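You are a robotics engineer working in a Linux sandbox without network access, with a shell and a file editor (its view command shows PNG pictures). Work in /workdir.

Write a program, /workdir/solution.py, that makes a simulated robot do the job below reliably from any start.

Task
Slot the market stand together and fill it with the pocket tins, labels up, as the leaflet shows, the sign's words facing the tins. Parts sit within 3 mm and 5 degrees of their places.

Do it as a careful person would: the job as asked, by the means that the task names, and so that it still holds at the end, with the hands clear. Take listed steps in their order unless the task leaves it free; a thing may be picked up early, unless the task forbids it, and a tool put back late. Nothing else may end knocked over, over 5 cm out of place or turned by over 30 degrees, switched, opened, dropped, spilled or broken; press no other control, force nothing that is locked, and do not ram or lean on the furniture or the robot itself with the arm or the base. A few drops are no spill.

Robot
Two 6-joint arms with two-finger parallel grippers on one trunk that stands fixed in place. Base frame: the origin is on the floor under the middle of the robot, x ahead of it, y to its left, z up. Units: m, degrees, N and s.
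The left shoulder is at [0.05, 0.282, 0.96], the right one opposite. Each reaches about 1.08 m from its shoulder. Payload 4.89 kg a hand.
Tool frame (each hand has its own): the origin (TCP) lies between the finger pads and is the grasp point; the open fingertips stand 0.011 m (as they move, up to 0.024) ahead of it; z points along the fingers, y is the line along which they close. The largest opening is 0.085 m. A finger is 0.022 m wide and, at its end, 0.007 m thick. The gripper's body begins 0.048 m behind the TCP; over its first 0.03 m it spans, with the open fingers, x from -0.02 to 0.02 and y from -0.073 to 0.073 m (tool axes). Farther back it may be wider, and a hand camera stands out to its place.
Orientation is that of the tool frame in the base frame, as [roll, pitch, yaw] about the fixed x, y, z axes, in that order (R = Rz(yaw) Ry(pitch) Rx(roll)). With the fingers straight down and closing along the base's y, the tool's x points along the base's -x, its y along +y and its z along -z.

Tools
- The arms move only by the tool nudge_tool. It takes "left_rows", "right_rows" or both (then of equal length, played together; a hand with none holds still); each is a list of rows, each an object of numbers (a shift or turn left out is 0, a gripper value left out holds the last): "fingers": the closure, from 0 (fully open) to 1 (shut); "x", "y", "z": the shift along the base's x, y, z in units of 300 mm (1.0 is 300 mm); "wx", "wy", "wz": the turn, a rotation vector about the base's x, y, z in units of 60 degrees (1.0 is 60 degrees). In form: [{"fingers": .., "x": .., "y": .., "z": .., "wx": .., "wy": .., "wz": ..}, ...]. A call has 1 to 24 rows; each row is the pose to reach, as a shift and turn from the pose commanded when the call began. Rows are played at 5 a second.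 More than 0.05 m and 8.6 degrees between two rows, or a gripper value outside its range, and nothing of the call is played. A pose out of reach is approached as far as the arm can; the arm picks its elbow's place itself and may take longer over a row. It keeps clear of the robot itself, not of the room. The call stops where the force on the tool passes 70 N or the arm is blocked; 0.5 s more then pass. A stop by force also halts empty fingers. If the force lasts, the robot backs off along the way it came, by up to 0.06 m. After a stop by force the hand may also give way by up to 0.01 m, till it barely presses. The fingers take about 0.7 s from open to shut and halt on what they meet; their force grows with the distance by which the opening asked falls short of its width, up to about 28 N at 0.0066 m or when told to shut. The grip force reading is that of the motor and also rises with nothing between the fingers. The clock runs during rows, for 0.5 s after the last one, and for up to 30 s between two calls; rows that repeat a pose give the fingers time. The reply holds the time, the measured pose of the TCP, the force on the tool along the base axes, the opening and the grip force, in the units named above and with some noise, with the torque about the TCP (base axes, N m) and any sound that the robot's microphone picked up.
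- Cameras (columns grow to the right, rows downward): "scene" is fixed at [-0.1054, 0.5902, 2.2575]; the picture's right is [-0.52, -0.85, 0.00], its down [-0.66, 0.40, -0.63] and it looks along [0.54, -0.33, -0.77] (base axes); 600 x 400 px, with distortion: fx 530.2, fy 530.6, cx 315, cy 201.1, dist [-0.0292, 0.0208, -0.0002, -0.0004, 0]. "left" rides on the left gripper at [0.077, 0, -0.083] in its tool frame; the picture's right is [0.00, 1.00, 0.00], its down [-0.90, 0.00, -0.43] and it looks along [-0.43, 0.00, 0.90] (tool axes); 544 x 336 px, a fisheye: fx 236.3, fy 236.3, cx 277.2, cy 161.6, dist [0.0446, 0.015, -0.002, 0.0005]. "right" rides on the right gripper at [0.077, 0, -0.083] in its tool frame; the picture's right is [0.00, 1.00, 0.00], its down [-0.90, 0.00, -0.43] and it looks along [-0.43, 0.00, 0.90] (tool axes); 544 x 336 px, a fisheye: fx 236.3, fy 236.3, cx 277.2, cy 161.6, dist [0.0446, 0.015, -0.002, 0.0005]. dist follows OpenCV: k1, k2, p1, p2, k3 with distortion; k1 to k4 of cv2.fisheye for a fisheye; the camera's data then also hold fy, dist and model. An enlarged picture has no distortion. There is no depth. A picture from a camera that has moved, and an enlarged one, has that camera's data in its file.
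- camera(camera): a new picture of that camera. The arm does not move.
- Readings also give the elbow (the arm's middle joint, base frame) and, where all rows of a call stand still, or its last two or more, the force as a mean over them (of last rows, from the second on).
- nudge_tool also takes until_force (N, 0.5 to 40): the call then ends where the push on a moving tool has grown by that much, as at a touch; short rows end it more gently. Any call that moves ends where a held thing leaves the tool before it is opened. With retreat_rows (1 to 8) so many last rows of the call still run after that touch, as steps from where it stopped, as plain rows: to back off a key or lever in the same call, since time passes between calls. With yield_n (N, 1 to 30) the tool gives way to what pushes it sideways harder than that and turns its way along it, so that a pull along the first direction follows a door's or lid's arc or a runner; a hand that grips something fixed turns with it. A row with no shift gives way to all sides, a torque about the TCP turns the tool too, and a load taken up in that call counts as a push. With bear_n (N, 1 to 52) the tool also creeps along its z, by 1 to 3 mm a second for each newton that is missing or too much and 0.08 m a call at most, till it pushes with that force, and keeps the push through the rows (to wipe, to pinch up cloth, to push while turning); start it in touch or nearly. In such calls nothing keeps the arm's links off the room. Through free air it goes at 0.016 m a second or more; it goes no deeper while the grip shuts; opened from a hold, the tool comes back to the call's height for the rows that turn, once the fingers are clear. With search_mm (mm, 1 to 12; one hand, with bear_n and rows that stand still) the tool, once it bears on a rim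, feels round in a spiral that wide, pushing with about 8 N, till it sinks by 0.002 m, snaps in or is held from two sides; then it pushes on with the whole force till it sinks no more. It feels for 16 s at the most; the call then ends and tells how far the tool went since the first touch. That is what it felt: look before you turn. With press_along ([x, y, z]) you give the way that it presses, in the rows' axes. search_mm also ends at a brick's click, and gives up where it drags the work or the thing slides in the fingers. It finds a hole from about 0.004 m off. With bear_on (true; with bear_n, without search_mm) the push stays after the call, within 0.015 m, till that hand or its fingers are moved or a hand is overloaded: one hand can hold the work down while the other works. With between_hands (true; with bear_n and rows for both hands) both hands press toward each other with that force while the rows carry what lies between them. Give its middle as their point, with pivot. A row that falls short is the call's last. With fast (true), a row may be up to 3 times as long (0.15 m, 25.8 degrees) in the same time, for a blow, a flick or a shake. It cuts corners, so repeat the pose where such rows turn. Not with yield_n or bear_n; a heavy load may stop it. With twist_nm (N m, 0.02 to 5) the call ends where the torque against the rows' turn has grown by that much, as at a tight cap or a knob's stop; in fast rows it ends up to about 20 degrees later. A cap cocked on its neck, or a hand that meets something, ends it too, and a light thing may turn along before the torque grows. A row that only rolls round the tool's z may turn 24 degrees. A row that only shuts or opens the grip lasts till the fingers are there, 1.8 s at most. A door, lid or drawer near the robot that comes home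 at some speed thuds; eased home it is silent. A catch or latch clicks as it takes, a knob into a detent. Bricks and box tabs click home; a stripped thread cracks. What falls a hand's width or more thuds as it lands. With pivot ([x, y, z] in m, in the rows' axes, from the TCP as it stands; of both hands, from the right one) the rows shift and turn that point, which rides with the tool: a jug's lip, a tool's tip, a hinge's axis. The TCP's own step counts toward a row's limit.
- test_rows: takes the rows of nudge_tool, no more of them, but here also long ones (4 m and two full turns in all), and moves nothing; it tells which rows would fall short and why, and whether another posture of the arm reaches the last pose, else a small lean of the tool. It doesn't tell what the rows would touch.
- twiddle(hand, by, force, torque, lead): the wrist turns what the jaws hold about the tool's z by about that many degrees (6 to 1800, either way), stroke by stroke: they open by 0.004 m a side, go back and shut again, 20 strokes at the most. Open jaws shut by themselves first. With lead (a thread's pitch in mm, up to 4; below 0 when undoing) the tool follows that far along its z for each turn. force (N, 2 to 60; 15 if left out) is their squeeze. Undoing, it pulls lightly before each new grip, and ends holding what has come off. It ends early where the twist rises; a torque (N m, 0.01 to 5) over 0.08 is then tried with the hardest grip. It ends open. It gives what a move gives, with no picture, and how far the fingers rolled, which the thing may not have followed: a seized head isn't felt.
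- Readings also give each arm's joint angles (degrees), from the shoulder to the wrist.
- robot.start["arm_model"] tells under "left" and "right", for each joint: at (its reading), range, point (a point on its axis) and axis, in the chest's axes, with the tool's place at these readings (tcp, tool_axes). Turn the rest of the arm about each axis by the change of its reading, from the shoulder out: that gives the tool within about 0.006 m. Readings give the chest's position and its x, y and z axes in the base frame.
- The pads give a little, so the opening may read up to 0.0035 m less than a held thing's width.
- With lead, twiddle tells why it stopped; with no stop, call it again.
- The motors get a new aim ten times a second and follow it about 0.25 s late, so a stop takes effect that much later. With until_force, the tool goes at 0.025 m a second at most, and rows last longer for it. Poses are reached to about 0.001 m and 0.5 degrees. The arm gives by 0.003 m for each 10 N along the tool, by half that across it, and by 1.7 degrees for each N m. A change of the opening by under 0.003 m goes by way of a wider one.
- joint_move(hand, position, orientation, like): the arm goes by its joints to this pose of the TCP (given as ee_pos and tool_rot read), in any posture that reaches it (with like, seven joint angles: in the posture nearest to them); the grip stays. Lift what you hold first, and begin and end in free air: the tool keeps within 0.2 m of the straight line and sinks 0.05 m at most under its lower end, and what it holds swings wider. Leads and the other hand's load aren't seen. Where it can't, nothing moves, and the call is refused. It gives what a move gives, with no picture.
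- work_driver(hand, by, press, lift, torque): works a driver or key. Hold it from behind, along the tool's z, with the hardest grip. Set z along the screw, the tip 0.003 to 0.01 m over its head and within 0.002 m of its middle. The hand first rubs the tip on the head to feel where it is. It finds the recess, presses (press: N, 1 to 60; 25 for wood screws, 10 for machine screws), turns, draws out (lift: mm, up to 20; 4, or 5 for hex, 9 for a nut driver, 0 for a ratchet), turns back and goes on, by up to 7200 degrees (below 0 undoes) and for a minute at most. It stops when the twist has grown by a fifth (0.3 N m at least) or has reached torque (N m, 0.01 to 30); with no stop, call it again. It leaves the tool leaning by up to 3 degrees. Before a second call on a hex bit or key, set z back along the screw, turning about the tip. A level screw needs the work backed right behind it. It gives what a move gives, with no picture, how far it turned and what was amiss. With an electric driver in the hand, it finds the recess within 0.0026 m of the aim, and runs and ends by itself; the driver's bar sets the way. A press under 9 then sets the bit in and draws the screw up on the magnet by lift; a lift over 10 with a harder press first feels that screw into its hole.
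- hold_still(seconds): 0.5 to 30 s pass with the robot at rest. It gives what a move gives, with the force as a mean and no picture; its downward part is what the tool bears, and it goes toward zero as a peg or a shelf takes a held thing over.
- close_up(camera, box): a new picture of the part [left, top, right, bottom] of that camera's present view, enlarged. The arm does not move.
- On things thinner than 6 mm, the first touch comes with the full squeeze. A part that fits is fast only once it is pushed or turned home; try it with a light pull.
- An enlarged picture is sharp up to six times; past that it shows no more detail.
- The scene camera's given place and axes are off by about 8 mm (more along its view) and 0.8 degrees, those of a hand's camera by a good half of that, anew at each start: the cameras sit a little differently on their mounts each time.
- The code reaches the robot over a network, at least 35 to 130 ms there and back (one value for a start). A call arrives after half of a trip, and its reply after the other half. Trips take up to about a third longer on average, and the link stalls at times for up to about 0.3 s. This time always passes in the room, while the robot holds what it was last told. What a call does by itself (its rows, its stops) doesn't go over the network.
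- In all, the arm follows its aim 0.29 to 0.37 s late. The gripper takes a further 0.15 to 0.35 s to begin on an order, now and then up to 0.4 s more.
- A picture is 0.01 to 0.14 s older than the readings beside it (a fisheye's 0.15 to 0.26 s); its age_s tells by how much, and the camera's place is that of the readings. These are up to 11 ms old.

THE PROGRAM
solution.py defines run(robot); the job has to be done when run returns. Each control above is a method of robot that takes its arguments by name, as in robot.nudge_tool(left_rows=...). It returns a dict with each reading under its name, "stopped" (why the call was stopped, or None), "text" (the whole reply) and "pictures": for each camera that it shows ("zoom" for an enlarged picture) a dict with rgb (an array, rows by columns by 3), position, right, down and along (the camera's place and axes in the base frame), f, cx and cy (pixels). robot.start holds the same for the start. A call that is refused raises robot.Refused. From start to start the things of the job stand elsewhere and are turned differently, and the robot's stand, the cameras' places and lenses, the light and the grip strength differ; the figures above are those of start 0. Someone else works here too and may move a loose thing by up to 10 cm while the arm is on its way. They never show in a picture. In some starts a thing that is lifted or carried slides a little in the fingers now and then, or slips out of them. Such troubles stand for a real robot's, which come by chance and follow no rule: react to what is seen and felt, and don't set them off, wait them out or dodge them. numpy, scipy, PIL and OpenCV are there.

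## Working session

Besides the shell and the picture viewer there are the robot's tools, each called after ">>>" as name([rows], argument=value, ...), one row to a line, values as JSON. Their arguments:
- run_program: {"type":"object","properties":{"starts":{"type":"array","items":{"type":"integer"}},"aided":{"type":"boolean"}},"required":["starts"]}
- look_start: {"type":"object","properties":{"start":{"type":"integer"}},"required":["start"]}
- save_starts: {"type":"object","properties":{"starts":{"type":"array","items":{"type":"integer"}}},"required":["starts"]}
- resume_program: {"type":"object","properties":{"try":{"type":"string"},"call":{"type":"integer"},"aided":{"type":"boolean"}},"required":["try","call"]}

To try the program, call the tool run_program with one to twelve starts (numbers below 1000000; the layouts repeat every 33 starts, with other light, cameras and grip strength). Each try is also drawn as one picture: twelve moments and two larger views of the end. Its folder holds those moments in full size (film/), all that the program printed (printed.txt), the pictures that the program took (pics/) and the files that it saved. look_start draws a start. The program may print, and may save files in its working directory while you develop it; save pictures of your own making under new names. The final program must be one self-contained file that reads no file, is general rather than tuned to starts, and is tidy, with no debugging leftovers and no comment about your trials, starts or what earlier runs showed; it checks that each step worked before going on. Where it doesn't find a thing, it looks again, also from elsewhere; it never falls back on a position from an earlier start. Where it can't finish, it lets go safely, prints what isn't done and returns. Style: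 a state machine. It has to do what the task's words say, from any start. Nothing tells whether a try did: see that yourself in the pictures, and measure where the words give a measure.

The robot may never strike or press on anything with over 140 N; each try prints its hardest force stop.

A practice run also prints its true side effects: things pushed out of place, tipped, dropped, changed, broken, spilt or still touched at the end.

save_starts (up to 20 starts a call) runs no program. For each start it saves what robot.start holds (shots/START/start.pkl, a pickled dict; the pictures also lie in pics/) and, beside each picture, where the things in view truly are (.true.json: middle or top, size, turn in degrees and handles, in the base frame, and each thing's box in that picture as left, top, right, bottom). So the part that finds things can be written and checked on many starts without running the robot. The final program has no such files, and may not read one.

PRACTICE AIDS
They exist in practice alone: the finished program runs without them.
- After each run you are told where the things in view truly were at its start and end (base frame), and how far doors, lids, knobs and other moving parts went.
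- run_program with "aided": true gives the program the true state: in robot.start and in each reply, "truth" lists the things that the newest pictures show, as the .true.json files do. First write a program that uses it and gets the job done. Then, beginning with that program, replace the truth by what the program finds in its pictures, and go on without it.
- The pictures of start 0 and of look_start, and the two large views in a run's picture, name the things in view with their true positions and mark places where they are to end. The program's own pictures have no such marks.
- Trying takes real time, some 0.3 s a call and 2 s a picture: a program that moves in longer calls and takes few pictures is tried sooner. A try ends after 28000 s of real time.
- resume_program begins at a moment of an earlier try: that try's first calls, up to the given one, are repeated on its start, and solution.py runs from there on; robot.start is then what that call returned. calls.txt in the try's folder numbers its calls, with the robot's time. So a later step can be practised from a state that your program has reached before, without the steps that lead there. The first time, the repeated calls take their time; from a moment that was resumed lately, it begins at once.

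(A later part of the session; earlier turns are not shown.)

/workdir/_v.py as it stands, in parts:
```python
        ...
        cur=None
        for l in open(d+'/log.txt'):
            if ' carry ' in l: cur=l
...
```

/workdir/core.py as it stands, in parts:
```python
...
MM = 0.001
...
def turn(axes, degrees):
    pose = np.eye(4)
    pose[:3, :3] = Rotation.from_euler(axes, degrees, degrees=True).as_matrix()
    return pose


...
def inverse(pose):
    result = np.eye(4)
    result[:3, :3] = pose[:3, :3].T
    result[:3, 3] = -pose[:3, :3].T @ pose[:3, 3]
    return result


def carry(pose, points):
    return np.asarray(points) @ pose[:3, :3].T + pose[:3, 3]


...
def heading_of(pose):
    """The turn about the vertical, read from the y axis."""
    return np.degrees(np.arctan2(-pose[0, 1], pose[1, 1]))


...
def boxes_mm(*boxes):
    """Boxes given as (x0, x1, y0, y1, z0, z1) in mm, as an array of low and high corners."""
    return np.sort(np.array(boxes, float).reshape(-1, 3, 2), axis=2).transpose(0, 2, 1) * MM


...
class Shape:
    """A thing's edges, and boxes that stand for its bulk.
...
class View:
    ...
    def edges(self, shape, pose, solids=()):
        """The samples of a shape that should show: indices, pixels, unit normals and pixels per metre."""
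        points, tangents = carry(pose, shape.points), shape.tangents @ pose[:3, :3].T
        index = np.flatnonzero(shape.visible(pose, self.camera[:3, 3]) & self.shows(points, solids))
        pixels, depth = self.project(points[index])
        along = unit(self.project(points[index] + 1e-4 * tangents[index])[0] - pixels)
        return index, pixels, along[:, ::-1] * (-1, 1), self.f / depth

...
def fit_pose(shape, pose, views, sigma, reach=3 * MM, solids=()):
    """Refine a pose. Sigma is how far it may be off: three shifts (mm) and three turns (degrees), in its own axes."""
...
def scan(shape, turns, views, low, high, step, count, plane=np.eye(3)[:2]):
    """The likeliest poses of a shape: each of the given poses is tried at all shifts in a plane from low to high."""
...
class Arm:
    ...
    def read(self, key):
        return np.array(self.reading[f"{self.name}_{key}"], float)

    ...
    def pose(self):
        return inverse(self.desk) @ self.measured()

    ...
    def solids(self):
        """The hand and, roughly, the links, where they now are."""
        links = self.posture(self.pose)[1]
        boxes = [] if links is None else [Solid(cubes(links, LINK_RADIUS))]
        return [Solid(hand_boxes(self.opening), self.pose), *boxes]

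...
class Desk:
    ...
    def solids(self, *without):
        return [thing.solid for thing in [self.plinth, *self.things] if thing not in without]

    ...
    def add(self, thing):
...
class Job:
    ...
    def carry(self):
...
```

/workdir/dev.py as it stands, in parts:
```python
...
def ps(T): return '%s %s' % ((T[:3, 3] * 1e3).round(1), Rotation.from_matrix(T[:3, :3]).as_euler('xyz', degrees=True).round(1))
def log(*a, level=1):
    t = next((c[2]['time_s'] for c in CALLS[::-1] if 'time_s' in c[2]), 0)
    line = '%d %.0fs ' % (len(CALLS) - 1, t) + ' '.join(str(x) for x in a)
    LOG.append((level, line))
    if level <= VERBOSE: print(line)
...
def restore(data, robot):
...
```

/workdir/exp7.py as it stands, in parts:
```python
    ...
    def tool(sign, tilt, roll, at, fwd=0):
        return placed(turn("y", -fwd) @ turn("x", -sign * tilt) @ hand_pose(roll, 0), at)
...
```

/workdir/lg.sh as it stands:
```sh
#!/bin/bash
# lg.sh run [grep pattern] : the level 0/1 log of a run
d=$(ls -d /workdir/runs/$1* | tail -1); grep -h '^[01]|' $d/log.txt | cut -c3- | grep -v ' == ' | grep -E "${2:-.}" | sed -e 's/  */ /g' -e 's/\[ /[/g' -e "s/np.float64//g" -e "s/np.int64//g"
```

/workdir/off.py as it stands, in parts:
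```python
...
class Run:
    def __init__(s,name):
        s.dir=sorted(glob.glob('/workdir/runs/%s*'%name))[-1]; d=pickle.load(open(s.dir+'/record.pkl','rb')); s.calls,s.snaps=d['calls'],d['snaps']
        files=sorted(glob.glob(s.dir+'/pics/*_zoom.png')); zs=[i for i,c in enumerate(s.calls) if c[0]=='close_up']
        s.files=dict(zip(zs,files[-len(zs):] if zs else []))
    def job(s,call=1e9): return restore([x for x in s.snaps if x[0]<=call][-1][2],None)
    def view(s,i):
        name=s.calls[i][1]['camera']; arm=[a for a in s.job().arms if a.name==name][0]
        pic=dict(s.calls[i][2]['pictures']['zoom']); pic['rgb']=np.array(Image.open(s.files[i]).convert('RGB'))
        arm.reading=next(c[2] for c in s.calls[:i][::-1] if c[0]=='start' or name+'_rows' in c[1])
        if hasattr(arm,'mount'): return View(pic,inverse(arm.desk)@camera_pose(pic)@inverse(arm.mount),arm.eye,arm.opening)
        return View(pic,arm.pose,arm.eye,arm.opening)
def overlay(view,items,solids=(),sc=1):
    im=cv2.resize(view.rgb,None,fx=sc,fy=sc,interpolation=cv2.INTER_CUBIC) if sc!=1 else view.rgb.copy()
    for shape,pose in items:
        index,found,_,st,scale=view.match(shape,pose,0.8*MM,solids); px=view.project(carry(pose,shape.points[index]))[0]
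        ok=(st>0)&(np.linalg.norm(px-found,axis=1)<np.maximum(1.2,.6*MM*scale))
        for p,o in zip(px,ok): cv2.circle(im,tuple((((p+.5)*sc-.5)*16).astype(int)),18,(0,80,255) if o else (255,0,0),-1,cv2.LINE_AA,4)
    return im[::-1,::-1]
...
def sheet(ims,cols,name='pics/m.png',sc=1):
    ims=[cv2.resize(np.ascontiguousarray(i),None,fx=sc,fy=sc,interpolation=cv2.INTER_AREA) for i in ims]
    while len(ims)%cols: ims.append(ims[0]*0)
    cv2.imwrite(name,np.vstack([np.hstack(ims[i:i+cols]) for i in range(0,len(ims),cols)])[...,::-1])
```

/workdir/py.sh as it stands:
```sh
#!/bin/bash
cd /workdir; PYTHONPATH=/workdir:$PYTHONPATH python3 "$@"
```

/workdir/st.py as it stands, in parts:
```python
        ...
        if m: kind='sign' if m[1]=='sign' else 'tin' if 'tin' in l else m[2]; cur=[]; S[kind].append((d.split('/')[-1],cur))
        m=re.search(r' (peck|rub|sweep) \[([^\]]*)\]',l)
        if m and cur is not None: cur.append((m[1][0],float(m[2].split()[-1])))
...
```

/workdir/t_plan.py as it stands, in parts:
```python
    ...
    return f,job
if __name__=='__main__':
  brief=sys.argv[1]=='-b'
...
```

```bash
cd /workdir && ./lg.sh 031_start310 | cut -c1-170 | sed -n '18,175p'
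```

```text
22 55s found tin calendula [-120.7 -265.9 -10. ] [4.8 -1.2 -0. ] 1.00 48
22 55s found tin comfrey [-150.1 -370.3 -21.1] [0.7 -0.5 -0. ] 1.00 48
22 55s found tin lavender [-4.5 -165.1 -21. ] [1.8 -2.6 -0. ] 0.97 36
24 59s found tin calendula [76.4 -192.7 -11.3] [0.1 -3.1 -0. ] 1.00 56
24 59s found tin comfrey [-108.2 -168.9 -24.3] [-1.8 1.7 -0. ] 1.00 48
24 59s found tin lavender [-184.3 -146.1 -12.2] [1.7 0.1 0. ] 1.00 48
24 59s found tin lavender [-172.6 -41.3 -14. ] [0.7 0.8 0. ] 1.00 46
27 67s found sign [-13.5 165.6 -12. ] [-0.2 0. 5.8] 0.79 134
29 70s found shelf [-31.4 314.8 -4.6] [-0. 0.1 5.6] 0.97 212
29 70s found shelf [-23.8 237.2 -4.2] [-0.2 0. 5.6] 0.85 212
29 70s found shelf [-39. 392.3 -5. ] [0. 0. 5.6] 0.86 208
29 70s left side cost 8.2 ('right', '[2.2 -370.6 -12.9] [0.1 -0.1 0.1]', '[25. 0. 58.] [-180. 25. -180.]')
32 78s inspect ('[1.8 -370.3 -13.2] [0.1 -0.2 0. ]', (0.85), (307))
34 80s approach [1.3 -369.9 -13. ] [-0. -0.1 -0.3] [70. 88.] 457 [25. 0. 58.] [-180. 25. -180.]
36 86s grasp None [0.5 -0.1 0.4] [0.1 0.1 -0.2] [-0.5 -0.1 0.9]
37 88s closed 9.2 43.2 [-0.6 -0. 1.1]
38 90s lifted 9.2 [0.2 0.1 -0.7]
38 90s carry left side 0.6 [0. 0. 0.] [0. 0. 0.]
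40 94s support [-1.3 0.8 -0. ] [0. 0. -0.] [99.] 75
43 100s register [0.2 -1.4 -0.8] [0. 0. 0.1] 0.89 198
43 100s register [0. -0. -0.1] [0. 0. 0.] 0.89 198
43 100s in hand [0.3 1.3 -4.2] [0.2 -1.2 -0.2] [88. 70.] 316 pad right 1.3
45 119s peck [-0.4 0.3 0.3] [0.1 -0.2 0. ] [0.2 0.2 2.3]
50 127s verify [2.3 -0.3 -1.7] [0.2 -0.7 -0.2] [84. 76.] 448
50 127s right side cost 3.5 ('right', '[2.3 -423. -13.1] [-0.2 -0. -0.1]', '[25. 0. 58.] [-180. 15. -180.]')
52 131s inspect ('[1. -422.8 -13.4] [-0.1 -0.2 -0.4]', (0.85), (322))
54 134s approach [0.7 -422.6 -12.7] [-0.1 -0.3 -0.4] [82. 70.] 465 [25. 0. 58.] [-180. 15. -180.]
57 140s grasp None [0.6 0.4 0. ] [0.2 0.2 -0.2] [-0.4 0.1 0.7]
58 142s closed 9.4 42.5 [-2.1 2.5 0.1]
59 144s lifted 8.8 [1.1 0.1 -1.7]
59 144s carry right side 0.2 [0. 0. 0.] [0. 0. 0.]
61 148s support [1.1 -0.5 0. ] [-0. -0. 0.] [93.] 51
64 154s register [1.5 -0.8 0.2] [0.2 0.1 -0. ] 0.89 208
64 154s register [-0. 0.1 0. ] [0. 0. 0.] 0.89 153
64 154s in hand [1.2 -0.3 -5.7] [0.1 -0.5 -0.4] [92. 81.] 352 pad right 1.0
66 165s peck [0. 0.3 0.2] [-0.1 -0.3 0. ] [-1. 0.2 3.6]
71 172s verify [3. -0.1 -1.2] [0.1 -0.6 -0.1] [80. 80.] 453
71 172s lowest shelf cost 7.0 ('left', '[-39. 392.3 -5. ] [0. 0. 5.6]', '[-0. 0. 16.5] [-180. 0. -180.]')
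74 179s inspect ('[-40.2 392.5 -5.4] [-0.1 -0. 5.6]', (0.94), (249))
76 182s approach [-40.6 393.1 -4.6] [0.3 0.2 5.5] [94. 96.] 460 [0. -0. 16.5] [-180. 0. -180.]
78 187s grasp None [0.3 1.1 -0.4] [0.1 0.1 -0.1] [-0. 0.9 0.2]
79 189s closed 52.0 42.4 [-0.7 0.7 -0.3]
80 191s lifted 52.0 [-0.2 0.4 -1.3]
80 191s carry lowest shelf 0.6 [0. 0. 0.] [0. 0. 0.]
83 197s support [-0.1 0.5 0. ] [-0.1 -0. -0. ] [18.] 11
83 197s support [0. -0.3 0. ] [0.1 -0. 0. ] [] 3
83 197s in hand [0.4 1.6 -0.5] [-0. 0.1 -0.5] [92.] 117 pad left 1.6
86 204s peck [0.4 0.1 11.5] [-0.5 0. -0.3] [0.5 0.7 -0.1]
89 208s peck [-0.9 0.4 11. ] [0. -0.3 -0.2] [-0.8 -0.1 -0.5]
92 213s peck [1.2 -0.6 12.2] [-0.1 0.1 -0.3] [-0.5 0.7 1.8]
95 216s support [-1.5 -1.5 -0. ] [0.2 -0. 0. ] [55.] 27
95 216s support [0. 0. 0.] [0. 0. 0.] [] 0
95 216s in hand [-0. -0.1 0.1] [-0. -0.2 -0.2] [94.] 120 pad left 1.6
98 220s peck [-0.9 -0.9 11.9] [0.6 -0.1 0.2] [0.9 -1.2 -0.3]
101 227s peck [0.8 2.2 -0.1] [0.1 0.1 -0.4] [0.8 0.3 -0.1]
106 233s verify [0.5 1.7 -0.7] [1.2 -0.2 -0.6] [93. 82.] 382
106 233s middle shelf cost 9.1 ('left', '[-31.4 314.8 -4.6] [-0. 0.1 5.6]', '[0. -0. 17.4] [-180. 5. -180.]')
108 237s inspect ('[-31.2 315. -5.2] [-0.2 -0.1 5.6]', (0.94), (250))
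110 240s approach [-31.3 315.6 -4.7] [0.2 0.1 5.4] [94. 93.] 451 [-0. 0. 17.4] [-180. 5. -180.]
112 245s grasp None [-0.1 -0.1 -0.5] [0. 0.2 0.4] [0.6 0. 0.3]
113 247s closed 52.0 42.5 [-0.2 -0.2 0.5]
114 249s lifted 52.0 [0.6 -0.3 0.2]
114 249s carry middle shelf 0.6 [0. 0. 0.] [0. 0. 0.]
117 255s support [-0.9 0.8 -0. ] [-0.3 0. 0. ] [58.] 47
117 255s support [0. -0. 0.] [0. 0. -0.] [] 5
117 255s in hand [-0.7 -0. -0.5] [-0. -0.1 -0.1] [91.] 125 pad left 1.5
119 260s peck [0.1 0.6 11.8] [0.4 0. -0.4] [0.8 -0.3 -0.3]
122 265s peck [-0.2 -0.3 11.4] [0.5 0. 0.2] [0.5 -1. -0.2]
125 269s peck [1.5 0.2 11.5] [0.4 -0.4 0.1] [0.2 0.1 -0.5]
128 272s support [-1.5 -0.4 -0. ] [-0.1 -0. -0. ] [44.] 31
128 272s support [-0.1 -0. -0. ] [0. -0. 0.] [] 2
128 272s in hand [-0. -0. 0.1] [-0. 0.5 -0.1] [93.] 128 pad left 1.5
131 277s peck [-1.4 -0.2 12. ] [0.4 -0.1 0. ] [-0.3 -0.2 0.7]
134 282s peck [1.1 -1.4 12.6] [0. -0.1 0.1] [1.4 -0.8 0.3]
137 286s peck [-1.3 2.6 8.5] [0.1 -0.1 -0.3] [1.5 -0.5 -0.4]
138 289s peck [-1. 2.6 -0.2] [-0.8 -0.1 -0.2] [2.2 -1.4 3.8]
143 296s verify [-0.5 2.1 -0.5] [1. -0.4 -1. ] [77. 95.] 387
143 296s top shelf cost 14.7 ('left', '[-23.8 237.2 -4.2] [-0.2 0. 5.6]', '[0. 0. 19.2] [180. 30. 180.]')
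145 300s inspect ('[-22.5 237.5 -5.2] [-0.3 -0.2 5.7]', (0.94), (250))
147 303s approach [-22.6 238.3 -4.7] [0.2 0. 5.4] [84. 91.] 437 [-0. -0. 19.2] [180. 30. 180.]
149 308s grasp None [-0. 0.9 0.2] [0. 0.2 -0.2] [-0.4 -0.1 -0.2]
150 310s closed 52.1 42.3 [0.1 0.2 -1. ]
151 312s lifted 52.1 [0.2 -0.8 -1.4]
151 312s carry top shelf 1.0 [0. 0. 0.] [0. 0. 0.]
154 319s support [0. 0. 0.] [0. 0. 0.] [] 0
154 319s support [1.1 0.3 0. ] [-0.1 0. 0. ] [56.] 25
154 319s in hand [0.2 0.1 -0.3] [0.1 -0.1 -0. ] [91.] 159 pad left 1.6
156 325s peck [-0.6 -0.4 6. ] [0.4 0.1 0.3] [0.6 -0.4 0.7]
157 326s peck [-0.2 0.1 5.9] [0.1 0.2 0.5] [0.2 0.2 1.3]
160 329s support [1.1 -0. -0. ] [0. -0. 0.] [] 3
160 329s support [0.4 0. -0. ] [-0. 0. 0.] [57.] 33
160 329s in hand [-0.5 0.2 0.8] [0.4 3.4 -0.2] [92.] 154 pad left 1.7
163 337s peck [-1. 0.3 10.8] [0.2 -0. 0.1] [-0.6 0.1 0.2]
166 342s peck [0.8 -0.2 7. ] [0.2 0.2 0.1] [0.2 0.1 -1.1]
167 344s peck [0.5 -0.1 6. ] [0.4 0.1 0. ] [-0.1 -0.1 0.4]
170 347s support [0. 0. 0.] [0. 0. 0.] [] 0
170 347s support [-0.2 -0. -0. ] [0. -0. 0.] [59.] 34
170 347s in hand [-0.3 0.1 0.8] [0.3 3.2 -0.2] [90.] 145 pad left 1.8
173 355s peck [-0.2 -1.3 12.2] [0.1 -0.1 -0.1] [-0.3 -0.4 1.3]
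176 360s peck [0.9 1.4 6. ] [0.4 -0. 0. ] [0.7 0.4 0.3]
177 362s peck [0.8 1.5 5.9] [0.1 0. 0. ] [-0.3 0.4 0. ]
180 365s support [0. 0. 0.] [0. 0. 0.] [] 0
180 365s support [0.1 0.2 -0. ] [-0. 0. 0.] [61.] 33
180 365s in hand [-0.3 0.1 1. ] [0.3 3.5 -0.1] [90.] 118 pad left 1.9
184 374s peck [0.5 -0.4 11.8] [0.2 0.1 0.1] [-0.5 0.1 0.6]
189 381s verify [0.8 -0.5 5.8] [0.9 3.8 0.2] [67. 63.] 303
191 384s verify [-0.4 -1.4 6.5] [0.3 3.7 0.2] [94. 91.] 468
193 388s verify [-0.2 -1.1 6.1] [0.9 3.7 0.3] [89. 88.] 445
193 388s top shelf cost 22.5 ('left', '[49.7 0.9 86.1] [0.9 3.7 -88.3]', '[-0. -0. 19.1] [180. 35. 180.]')
195 392s inspect ('[49.9 1.1 86.2] [0.6 3.4 -88.4]', (0.88), (230))
195 392s found tin calendula [-12. 12.3 64.1] [-0.2 0.1 -0. ] 0.75 40
197 396s approach [50.3 -0. 85.7] [0.7 3.6 -88.3] [69. 64.] 319 [0. -0. 19.1] [180. 35. 180.]
199 400s grasp None [0.7 0.3 0.7] [-0.1 -0.3 0. ] [-0.8 -0.2 0.2]
200 402s closed 51.9 42.7 [-0.8 -0.5 1.4]
201 404s lifted 51.9 [-0.2 -1.1 -0.6]
201 404s carry top shelf 3.2 [0. 0. 0.] [0. 0. 0.]
203 406s support [0. 0. 0.] [0. 0. 0.] [] 0
203 406s support [-0.2 -0.2 0. ] [0. -0. 0.] [37.] 13
203 406s in hand [-0.4 -0.3 0.9] [-0.1 0.1 -0.1] [91.] 143 pad left 1.6
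205 411s peck [-1.1 0.1 9.2] [0.1 0.3 0.3] [0.6 0.1 -1.7]
208 414s support [0. 0. 0.] [0. 0. 0.] [] 0
208 414s support [0.2 0.1 -0. ] [-0. 0. 0.] [55.] 27
208 414s in hand [-0.3 0.1 0.6] [0.1 1.9 -0.1] [86.] 138 pad left 1.7
211 420s peck [0.6 -0.1 6.3] [0.4 -0. 0.2] [-0.8 -0.4 1.4]
212 422s peck [0.6 -0.1 6. ] [0.1 0. 0.1] [-0.1 0.2 2.2]
215 424s support [0. 0. 0.] [0. 0. 0.] [] 0
215 424s support [-0.3 -0. -0. ] [0. -0. 0.] [55.] 23
215 424s in hand [-0.1 0.1 1. ] [0.3 3.5 -0.1] [93.] 104 pad left 1.8
218 433s peck [0.5 0.3 6.2] [0.3 0.1 0.1] [-0.4 -0.4 1.3]
219 435s peck [0. 0.3 6.1] [-0.1 -0.1 0.1] [-0.7 -0.8 1.9]
222 438s support [0. 0. 0.] [0. 0. 0.] [] 0
222 438s support [0.1 -0. -0. ] [0. -0. 0.] [71.] 24
222 438s in hand [-0.2 0.2 1.2] [0.2 3.7 -0.1] [85.] 63 pad left 2.0
225 445s peck [-0.6 -1.9 12.8] [0.1 -0.3 0.1] [0.8 -0.2 0.2]
228 449s peck [0.3 1.7 11.7] [0.4 0.2 -0.1] [0.6 -1. 1.5]
231 454s peck [1.7 -0.4 11.2] [0.5 0. 0.1] [0.3 -0.6 -0.2]
236 461s verify [0.3 -1.2 6.8] [1.1 3.9 0.3] [69. 88.] 362
238 464s verify [0.1 -2. 6.9] [0.2 3.7 0.3] [93. 93.] 464
240 469s verify [0.1 -1.8 6.6] [0.7 3.9 0.4] [93. 85.] 439
240 469s top shelf cost 22.5 ('left', '[49.1 0.6 86.6] [0.7 3.9 -88.2]', '[0. 0. 19.1] [-180. 35. -180.]')
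242 472s inspect ('[49.5 0.7 86.3] [0.5 3.5 -88.4]', (0.87), (226))
244 476s approach [50. -0.2 85.7] [0.8 3.6 -88.3] [72. 67.] 337 [-0. 0. 19.1] [-180. 35. -180.]
246 480s grasp None [-0.6 -0.5 0.2] [-0.4 -0. 0. ] [-0.4 0.2 0. ]
247 482s closed 52.3 42.4 [-1. 1.2 0. ]
248 484s lifted 52.3 [-0.2 -0.4 -0.5]
248 484s carry top shelf 2.6 [0. 0. 0.] [0. 0. 0.]
250 486s support [0. 0. 0.] [0. 0. 0.] [] 0
250 486s support [-0.4 -0.4 0. ] [0.1 -0. 0. ] [37.] 13
250 486s in hand [0.2 -0.5 0.8] [-0.2 0. 0.1] [87.] 139 pad left 1.4
252 492s peck [0.4 -0.7 6.1] [0.2 0. 0.3] [0.6 -0.1 0.8]
253 493s peck [0.5 -0.1 6. ] [0.2 -0. -0.1] [1. 0. 0.]
256 496s support [0. 0. 0.] [0. 0. 0.] [] 0
256 496s support [-0.1 -0.3 0. ] [0.1 -0. 0. ] [58.] 28
256 496s in hand [-0.5 0.3 0.8] [0.3 3.5 -0.2] [88.] 130 pad left 1.7
259 504s peck [-0.6 -0.5 10.6] [0.2 -0.1 0.1] [1.6 0.7 -1.1]
262 510s peck [0.2 0.8 6.6] [0.5 -0. 0.1] [0.7 0.2 2.1]
263 511s peck [0.2 0.8 6.3] [0.3 0. 0.1] [-0.8 -0.1 1.7]
266 514s support [0. 0. 0.] [0. 0. 0.] [] 0
```

```bash
cd /workdir && ./lg.sh 031_start310 | cut -c1-170 | sed -n '1,17p;176,215p'; cat > _t.py <<'EOF'
from off import *
R=Run('031_start310')
ims=[]
for c in (83,117,154,189):
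    j=R.job(c+1); 
    j=restore([x for x in R.snaps if x[0]>=c][0][2],None)
    v=R.view(c)
    items=[(t.shape,t.pose) for t in j.desk.stand]+[(j.thing.shape,j.thing.pose)]
    ims.append(overlay(v,items,j.desk.solids()))
    print(c,v.rgb.shape)
sheet(ims,2)
EOF
./py.sh _t.py
```

```text
3 13s left plinth ('[6.3 4.5 3.1] [0.3 0.2 -0.2]', (0.96), (306))
5 19s left plinth ('[6.6 -2.2 0.3] [0.2 -0.3 -0. ]', (0.97), (311))
7 23s left plinth ('[0.1 -1.4 0.5] [0.4 0. -0.1]', (0.96), (303))
9 26s left plinth ('[-4.8 -5.1 0.3] [0.2 0.4 -0.1]', (0.92), (292))
11 30s left plinth ('[-0.4 -0.5 -1.8] [0.4 0.1 0.1]', (0.94), (302))
11 30s left calibration [-0.9 2.1 4.1] [-0.2 -0.8 0.4] residual 0.23
11 30s left desk [838. 1.7 760.9] [0. 0. -0.9]
14 39s right plinth ('[-1.9 3.5 1.1] [0.3 0. 1. ]', (0.98), (313))
16 43s right plinth ('[-3.3 0. 1.5] [0.1 0.2 1.1]', (1.0), (314))
18 47s right plinth ('[-2.1 -2.7 1.5] [-0.1 0.3 1.1]', (0.98), (304))
20 51s right plinth ('[-3.5 0. 0.3] [0.1 0.3 1.2]', (0.97), (311))
20 51s right calibration [1.6 1.8 1.4] [-0.2 -0.6 0.4] residual 0.20
20 51s right desk [838.2 2. 762.2] [0. 0. -0.4]
22 55s found side [2.3 -423. -13.1] [-0.2 -0. -0.1] 0.83 281
22 55s found side [2.2 -370.6 -12.9] [0.1 -0.1 0.1] 0.76 254
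22 55s found tin calendula [-63.4 -250.1 -9.5] [2.7 -1.6 -0. ] 0.98 53
22 55s found tin comfrey [-183. -260.4 -21.8] [1.4 0.9 0. ] 1.00 52
266 514s support [0. -0. -0.] [0. -0. 0.] [62.] 21
266 514s in hand [-0.1 0.2 0.9] [0.3 3.3 -0.2] [89.] 94 pad left 1.9
269 522s peck [0.6 -0.7 11.8] [0.5 0. 0.1] [-0.5 0.2 -0.7]
272 527s peck [-1.8 0.9 11. ] [0.2 -0.1 -0.2] [-0.6 -0.3 -0.2]
275 531s peck [1.3 1.7 12.9] [-0.6 -0.2 -0.1] [0.1 -0.6 0.6]
280 538s verify [0.9 2.3 -0.7] [0.9 0. -1.4] [66. 71.] 308
280 538s calendula tin 1 cost 1.0 ('right', '[-120.7 -265.9 -10. ] [4.8 -1.2 -0. ]', '[-1.8 -0.5 30.9] [-180. 10. -165.]')
283 546s inspect ('[-121. -266.9 -14.3] [-0.5 -0.2 0. ]', (0.95), (52))
285 549s approach [-122.6 -266.2 -12.9] [-0.4 0.7 -0. ] [93. 100.] 106 [-1.8 -0.5 30.9] [-180. 10. -165.]
288 555s grasp None [0.3 -0.1 0.1] [-0.3 0.2 0.2] [-0.6 -0.3 -0.3]
289 557s closed 39.699999999999996 43.0 [-0.1 0.6 -0.3]
290 559s lifted 39.699999999999996 [0.1 -0.7 0.1]
290 559s carry calendula tin 1 0.4 [0. 0. 0.] [0. 0. 0.]
292 563s support [-0.5 -1.6 -0. ] [-0. 0. -0.2] [96.] 137
292 563s in hand [0.2 -0.1 -0.3] [0. -1. -0.] [83.] 43 pad right 0.8
294 568s peck [0.5 -0.4 1. ] [-0. 0.1 0. ] [-0.3 -0.2 1.4]
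297 572s verify [0.4 -1.2 0.5] [-1.4 -0.5 -0. ] [77.] 37
297 572s calendula tin 2 cost 0.5 ('right', '[-63.4 -250.1 -9.5] [2.7 -1.6 -0. ]', '[-1.8 -0.5 30.9] [-180. 10. -165.]')
299 575s inspect ('[-63.6 -249.5 -13.7] [-0.3 -0. -0. ]', (0.96), (53))
301 579s approach [-64.5 -249.1 -12.9] [-0.5 0.5 -0. ] [98. 100.] 109 [-1.8 -0.5 30.9] [-180. 10. -165.]
303 583s grasp None [-0.2 -0.5 0.5] [0.1 0.1 0. ] [-0.5 -0.1 0.8]
304 585s closed 39.800000000000004 42.6 [-0.9 -0.3 0.3]
305 587s lifted 39.800000000000004 [-0.2 0.1 0.7]
305 587s carry calendula tin 2 0.1 [0. 0. 0.] [0. 0. 30.]
307 591s support [-0.2 0.3 -0. ] [-0. 0. -0.1] [93.] 146
307 591s in hand [0.4 -0.1 -0.5] [0. -0.7 -0. ] [77.] 40 pad right 0.7
309 598s peck [0.3 -0.2 0.8] [0.1 0.3 0.1] [0.2 0.3 -0.4]
312 602s verify [0.7 0.2 -0.3] [-0.1 -0. 30. ] [85.] 41
312 602s calendula tin 3 cost 2.2 ('right', '[-12. 12.3 64.1] [-0.2 0.1 -0. ]', '[-1.7 -1. 30.9] [-180. 10. -150.]')
314 606s inspect ('[-22.1 6.3 64.9] [-0.1 -0.4 0. ]', (0.91), (49))
317 613s found fallen tin [-22.9 61.9 76.2] [1. 1.6 -0. ] 0.98 51
317 613s calendula tin 3 cost -97.7 ('left', '[-22.9 61.9 76.2] [1. 1.6 -0. ]', '[-1.7 1. 30.9] [180. 10. 150.]')
319 633s inspect ('[-24.9 57.7 67.2] [0. 0.2 0. ]', (0.76), (42))
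319 633s found tin calendula [-23.1 5.7 65.6] [-0.3 -1.5 0. ] 0.71 39
319 633s found tin calendula [27.7 57.4 91.5] [-0. -0.6 0. ] 0.68 38
321 638s approach [-25.3 57.6 67.8] [-0.2 0.3 0. ] [73. 9.] 45 [-5.2 3. 31.9] [180. 30. 150.]
323 641s found fallen tin [-101.8 -50.3 89.2] [93.3 0.6 -90. ] 0.92 34
323 641s calendula tin 3 cost -97.5 ('right', '[-101.8 -50.3 89.2] [93.3 0.6 -90. ]', '[1.8 -0.5 30.9] [180. 10. -15.]')
326 670s inspect ('[-89.2 -30.5 86.3] [105.2 -1.5 -76.9]', (0.19), (17))
328 673s found fallen tin [-81.3 -54.6 40.2] [-1.2 -11. 0.2] 0.67 33
83 (544, 544, 3)
117 (544, 544, 3)
154 (544, 544, 3)
189 (544, 544, 3)
```

View /workdir/pics/m.png

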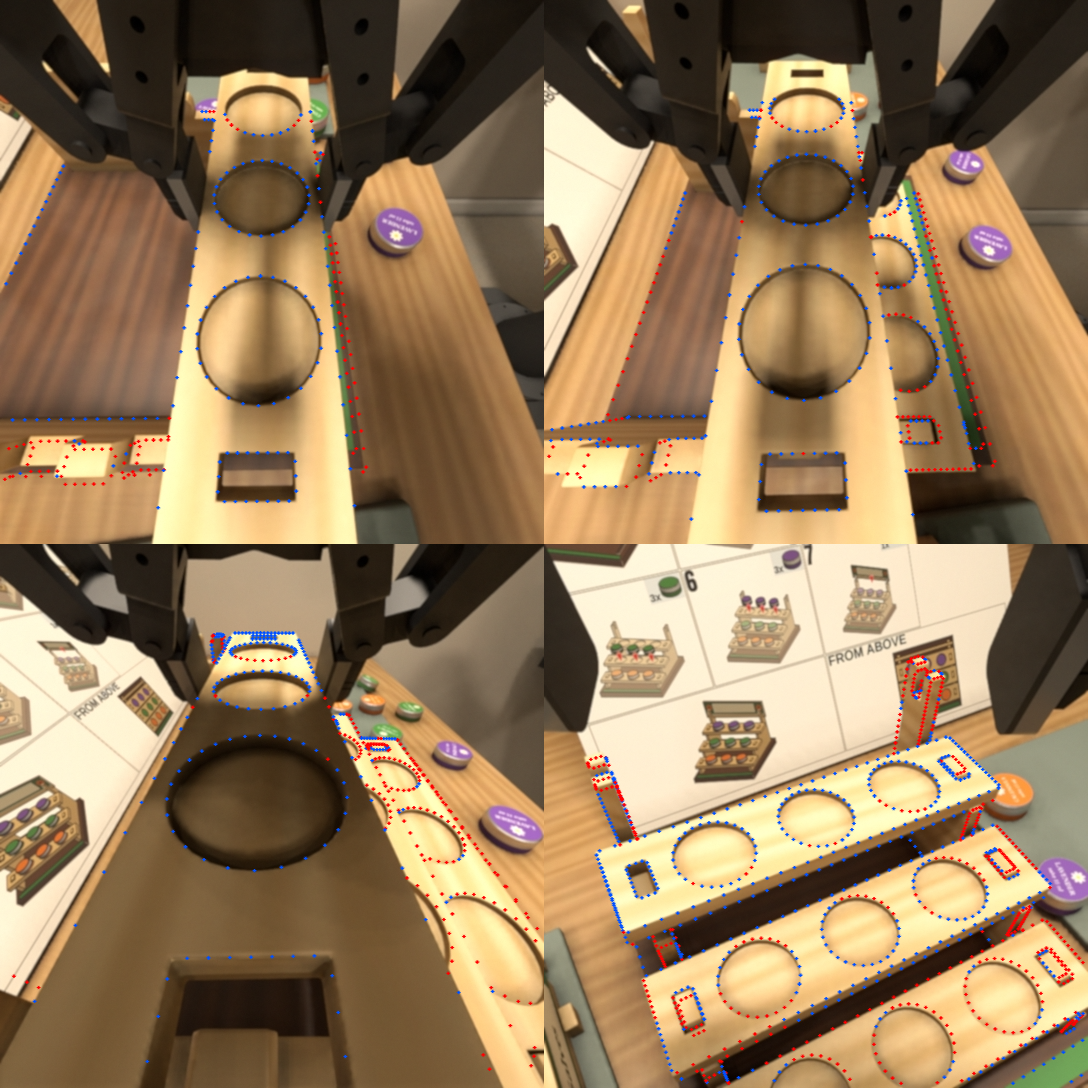

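```bash
cd /workdir && cat > t_reg.py <<'EOF'
from off import *
def scene_of(view, things, solids):
    samples=[]
    for thing in things:
        index, axes = view.edges(thing.shape, thing.pose, solids)[0], thing.pose[:3, :3].T
        samples += zip(carry(thing.pose, thing.shape.points[index]), thing.shape.tangents[index] @ axes, np.zeros((len(index), 3)))
    return Shape("scene", samples, boxes_mm((0, 1, 0, 1, -99, -98)))
def pure(j):
    d=j.desk; d.plinth.pose=np.eye(4)
    for p in d.places:
        if p.thing: p.thing.pose=p.home()
if __name__=='__main__':
  for name in sorted(glob.glob('runs/%s*'%sys.argv[1])):
    R=Run(name[5:]); print(name[5:], [ps(a.desk) for a in R.job().arms])
    L=open(name+'/log.txt').read().split('\n'); seen=set()
    for k,(c,st,data) in enumerate(R.snaps):
        if st!='ALIGN': continue
        j=restore(data,None)
        if j.place.shape.name not in sys.argv[2] or j.place.name in seen: continue
        seen.add(j.place.name)
        i=next(i for i in range(c+1,len(R.calls)) if R.calls[i][0]=='close_up'); v=R.view(i)
        j2=restore(R.snaps[k+1][2],None); j.thing.pose=v.tool@inverse(j2.grip)
        pure(j); solids=j.desk.solids()
        sc=scene_of(v,j.desk.stand,solids)
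        gs=[np.eye(4)]+scan(sc,[turn('z',a) for a in (-.8,0,.8)],[v],(-.007,-.007),(.007,.007),1*MM,3)
        f=max((fit_pose(sc,g,[v],(4,4,2,.4,.4,.8),2*MM) for g in gs),key=lambda f:f.count)
        home=j.place.home()[:3,3]
        pk=[l for l in L if ' peck ' in l and int(l[2:].split()[0])>c]
        ok=next((n for n,l in enumerate(pk) if abs(float(re.findall(r'\[([^\]]*)\]',l)[0].split()[2]))<3),None)
        # where the thing was when it went in
        cc=int(pk[ok][2:].split()[0]); j3=R.job(cc); a=j3.arm; a.reading=R.calls[cc][2]
        went=(a.pose@inverse(j3.grip))
        print('  %-16s %5s n%3d/%3d %.2f at place'%(j.place.name,j.arm.name,f.count,len(sc.points),f.support),(carry(f.pose,home)-home)*1e3,Rotation.from_matrix(f.pose[:3,:3]).as_euler('xyz',degrees=True),'| pecks',ok+1,'went in',(went[:3,3]-home)*1e3,'%.1f'%((heading_of(went)+45)%90-45))
EOF
./py.sh t_reg.py 031 shelf
```

```text
031_start300 ['[838.1   1.7 761.9] [ 0.   0.  -0.3]', '[837.8   1.6 762.1] [0.  0.  0.1]']
  lowest shelf      left n125/141 0.90 at place [ 0.3 -0.6  0.4] [-0.1  0.1  0. ] | pecks 1 went in [-0.5 -1.1 -0.3] -0.2
  middle shelf      left n239/273 0.88 at place [ 0.7 -0.8  0.2] [-0.3  0.3  0.3] | pecks 2 went in [ 1.  -0.3 -0.3] -0.2
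  top shelf         left n122/162 0.75 at place [ 1.1 -0.7  0.1] [ 0.1  0.1 -0.4] | pecks 1 went in [ 1.1  0.5 -0.1] -0.2
031_start301 ['[838.3 -47.8 761.7] [ 0.   0.  -0.3]', '[837.9 -48.  761.3] [0.  0.  0.3]']
  lowest shelf      left n140/162 0.87 at place [ 0.2 -0.3  0.2] [-0.1  0.  -0. ] | pecks 1 went in [ 0.4 -1.3  0.1] -0.4
  middle shelf      left n240/287 0.85 at place [ 1.  -0.5 -0.1] [-0.2  0.3  0.2] | pecks 2 went in [-0.4 -1.8 -0.2] -0.2
  top shelf         left n 51/ 64 0.80 at place [ 0.8 -1.8 -0.5] [ 0.   0.  -0.8] | pecks 1 went in [ 0.2 -0.5  0.1] -0.3
031_start302 ['[661.8 523.3 762. ] [ 0.   0.  44.7]', '[661.8 523.3 762. ] [ 0.   0.  44.7]']
  lowest shelf      left n129/150 0.87 at place [ 0.4  0.3 -0. ] [-0.2  0.  -0.2] | pecks 1 went in [-0.5  0.2 -0.4] -0.0
  middle shelf      left n256/273 0.94 at place [-0.3  0.2 -0.1] [ 0.  -0.1 -0.1] | pecks 1 went in [ 0.3  0.2 -0.4] 0.0
  top shelf         left n373/409 0.91 at place [-0.1  0.6 -0.7] [-0.   0.2  0.1] | pecks 1 went in [ 0.3  0.6 -0.5] 0.2
031_start303 ['[837.9   1.7 762.2] [ 0.   0.  -0.3]', '[837.5   1.5 762.2] [ 0.   0.  -0.6]']
  lowest shelf      left n129/139 0.93 at place [ 0.5 -0.6  1. ] [0.1 0.2 0. ] | pecks 5 went in [-0.3 -0.2  0.1] 0.3
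  middle shelf      left n263/280 0.94 at place [-0.4  0.   0.1] [ 0.2 -0.2 -0.1] | pecks 1 went in [0.2 0.8 0.1] -0.0
  top shelf         left n134/183 0.75 at place [ 0.4  0.5 -0.5] [0.1 0.2 0.1] | pecks 1 went in [0.2 1.1 0.4] 0.0
031_start304 ['[837.9 -48.3 760.8] [ 0.   0.  -0.3]', '[838.  -48.1 762.8] [ 0.   0.  -0.8]']
  lowest shelf      left n127/144 0.89 at place [0.7 0.5 0.2] [-0.1  0.1 -0.2] | pecks 1 went in [-0.5  0.6 -0.1] -0.1
  middle shelf      left n230/255 0.90 at place [-0.5  0.6 -0. ] [-0.  -0.3 -0.2] | pecks 1 went in [ 0.2  0.6 -0.4] -0.1
  top shelf         left n  6/  9 0.00 at place [ 0.  -0.  -0.1] [ 0.  0. -0.] | pecks 1 went in [ 0.4  0.8 -0. ] -0.2
031_start305 ['[888.3 -48.1 761.9] [ 0.   0.  -0.2]', '[888.2 -48.3 761.1] [ 0.   0.  -0.2]']
  lowest shelf      left n 86/105 0.84 at place [ 0.9 -0.1  0.2] [-0.2 -0.  -0.2] | pecks 1 went in [ 0.5 -0.   0.1] -0.4
  middle shelf      left n 24/ 31 0.77 at place [ 0.4 -0.3  0.1] [-0. -0. -0.] | pecks 1 went in [ 0.5 -0.   0.2] -0.4
  top shelf        right n176/212 0.83 at place [-0.6  0.7 -0.5] [0.1 0.2 0.1] | pecks 1 went in [-0.2 -0.6  0. ] -0.4
031_start306 ['[838.    1.6 761.7] [ 0.   0.  -0.2]', '[837.9   1.5 761.7] [0.  0.  0.7]']
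  lowest shelf      left n150/166 0.90 at place [0.2 0.1 0.5] [ 0.1  0.1 -0. ] | pecks 1 went in [ 0.8 -1.1  0.3] -0.2
  middle shelf      left n264/298 0.89 at place [ 1.   0.  -0.3] [-0.2  0.4  0.1] | pecks 1 went in [ 0.1 -0.6 -0.2] -0.5
  top shelf         left n130/177 0.74 at place [ 0.8  0.2 -0.1] [-0.2 -0.2 -0.2] | pecks 1 went in [-0.1 -1.6 -0.2] -0.7
031_start307 ['[888.2 -48.4 761.7] [0.  0.  0.2]', '[888.  -48.4 761.6] [0.  0.  0.1]']
  lowest shelf      left n106/120 0.88 at place [-0.4  0.9  0.1] [-0.2  0.  -0.2] | pecks 1 went in [-0.9 -0.2 -0.3] -0.1
  middle shelf      left n 56/ 64 0.90 at place [-1.5  2.9  0.4] [-0.2 -0.  -0.4] | pecks 1 went in [-0.8  0.1 -0.1] -0.2
  top shelf        right n163/189 0.86 at place [ 0.3 -0.1 -0.8] [0.  0.  0.2] | pecks 1 went in [ 0.7  1.  -0.4] 0.4
031_start308 ['[838.  -48.  761.6] [ 0.   0.  -0.2]', '[838.  -48.1 761.9] [ 0.   0.  -0.5]']
  lowest shelf      left n130/145 0.90 at place [ 0.1 -0.1  0.3] [-0.1  0.1 -0.2] | pecks 1 went in [ 0.1 -0.2 -0.1] -0.1
  middle shelf      left n246/265 0.93 at place [ 0.4 -0.2 -0.1] [-0.   0.1 -0.1] | pecks 1 went in [ 0.2 -0.5 -0.1] -0.4
  top shelf         left n  6/  8 0.00 at place [ 0.   0.1 -0.6] [0. 0. 0.] | pecks 1 went in [0.8 0.4 0.2] -0.3
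031_start309 ['[888.3 -48.4 761.3] [0. 0. 0.]', '[887.7 -48.7 761.9] [0.  0.  0.5]']
  lowest shelf      left n 98/110 0.89 at place [ 0.   0.2 -0.5] [-0.2 -0.  -0. ] | pecks 1 went in [ 0.8 -0.7 -0.8] -0.0
  middle shelf      left n 27/ 33 0.82 at place [ 0.2 -0.6 -0.3] [ 0.   0.  -0.1] | pecks 1 went in [ 0.2 -1.4 -0.5] 0.0
031_start310 ['[838.    1.7 760.9] [ 0.   0.  -0.9]', '[838.2   2.  762.2] [ 0.   0.  -0.4]']
  lowest shelf      left n124/139 0.90 at place [ 1.  -0.7  0.1] [-0.   0.1 -0.1] | pecks 5 went in [ 0.6 -1.  -0.1] 0.3
  middle shelf      left n243/270 0.90 at place [0.7 0.2 0.2] [ 0.1 -0.1  0.1] | pecks 7 went in [ 0.7  1.1 -0.2] 0.8
  top shelf         left n174/234 0.75 at place [ 1.   0.6 -0.7] [-0.1 -0.2  0.2] | pecks 26 went in [-117.    59.3  -53.7] 0.0
031_start311 ['[ 629.3 -556.1  761.7] [  0.    0.  -45.1]', '[ 629.3 -556.1  761.7] [  0.    0.  -45.1]']
  lowest shelf     right n138/160 0.86 at place [ 0.6 -0.2 -0.6] [0.2 0.1 0.1] | pecks 1 went in [-0.7  0.5 -0.1] 0.2
  middle shelf     right n260/282 0.93 at place [-0.   0.2  0.1] [ 0.  -0.  -0.2] | pecks 1 went in [0.  1.3 0. ] 0.3
  top shelf        right n372/412 0.91 at place [0.1 0.5 0.1] [0. 0. 0.] | pecks 1 went in [ 0.9  1.3 -0.2] 0.4
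```

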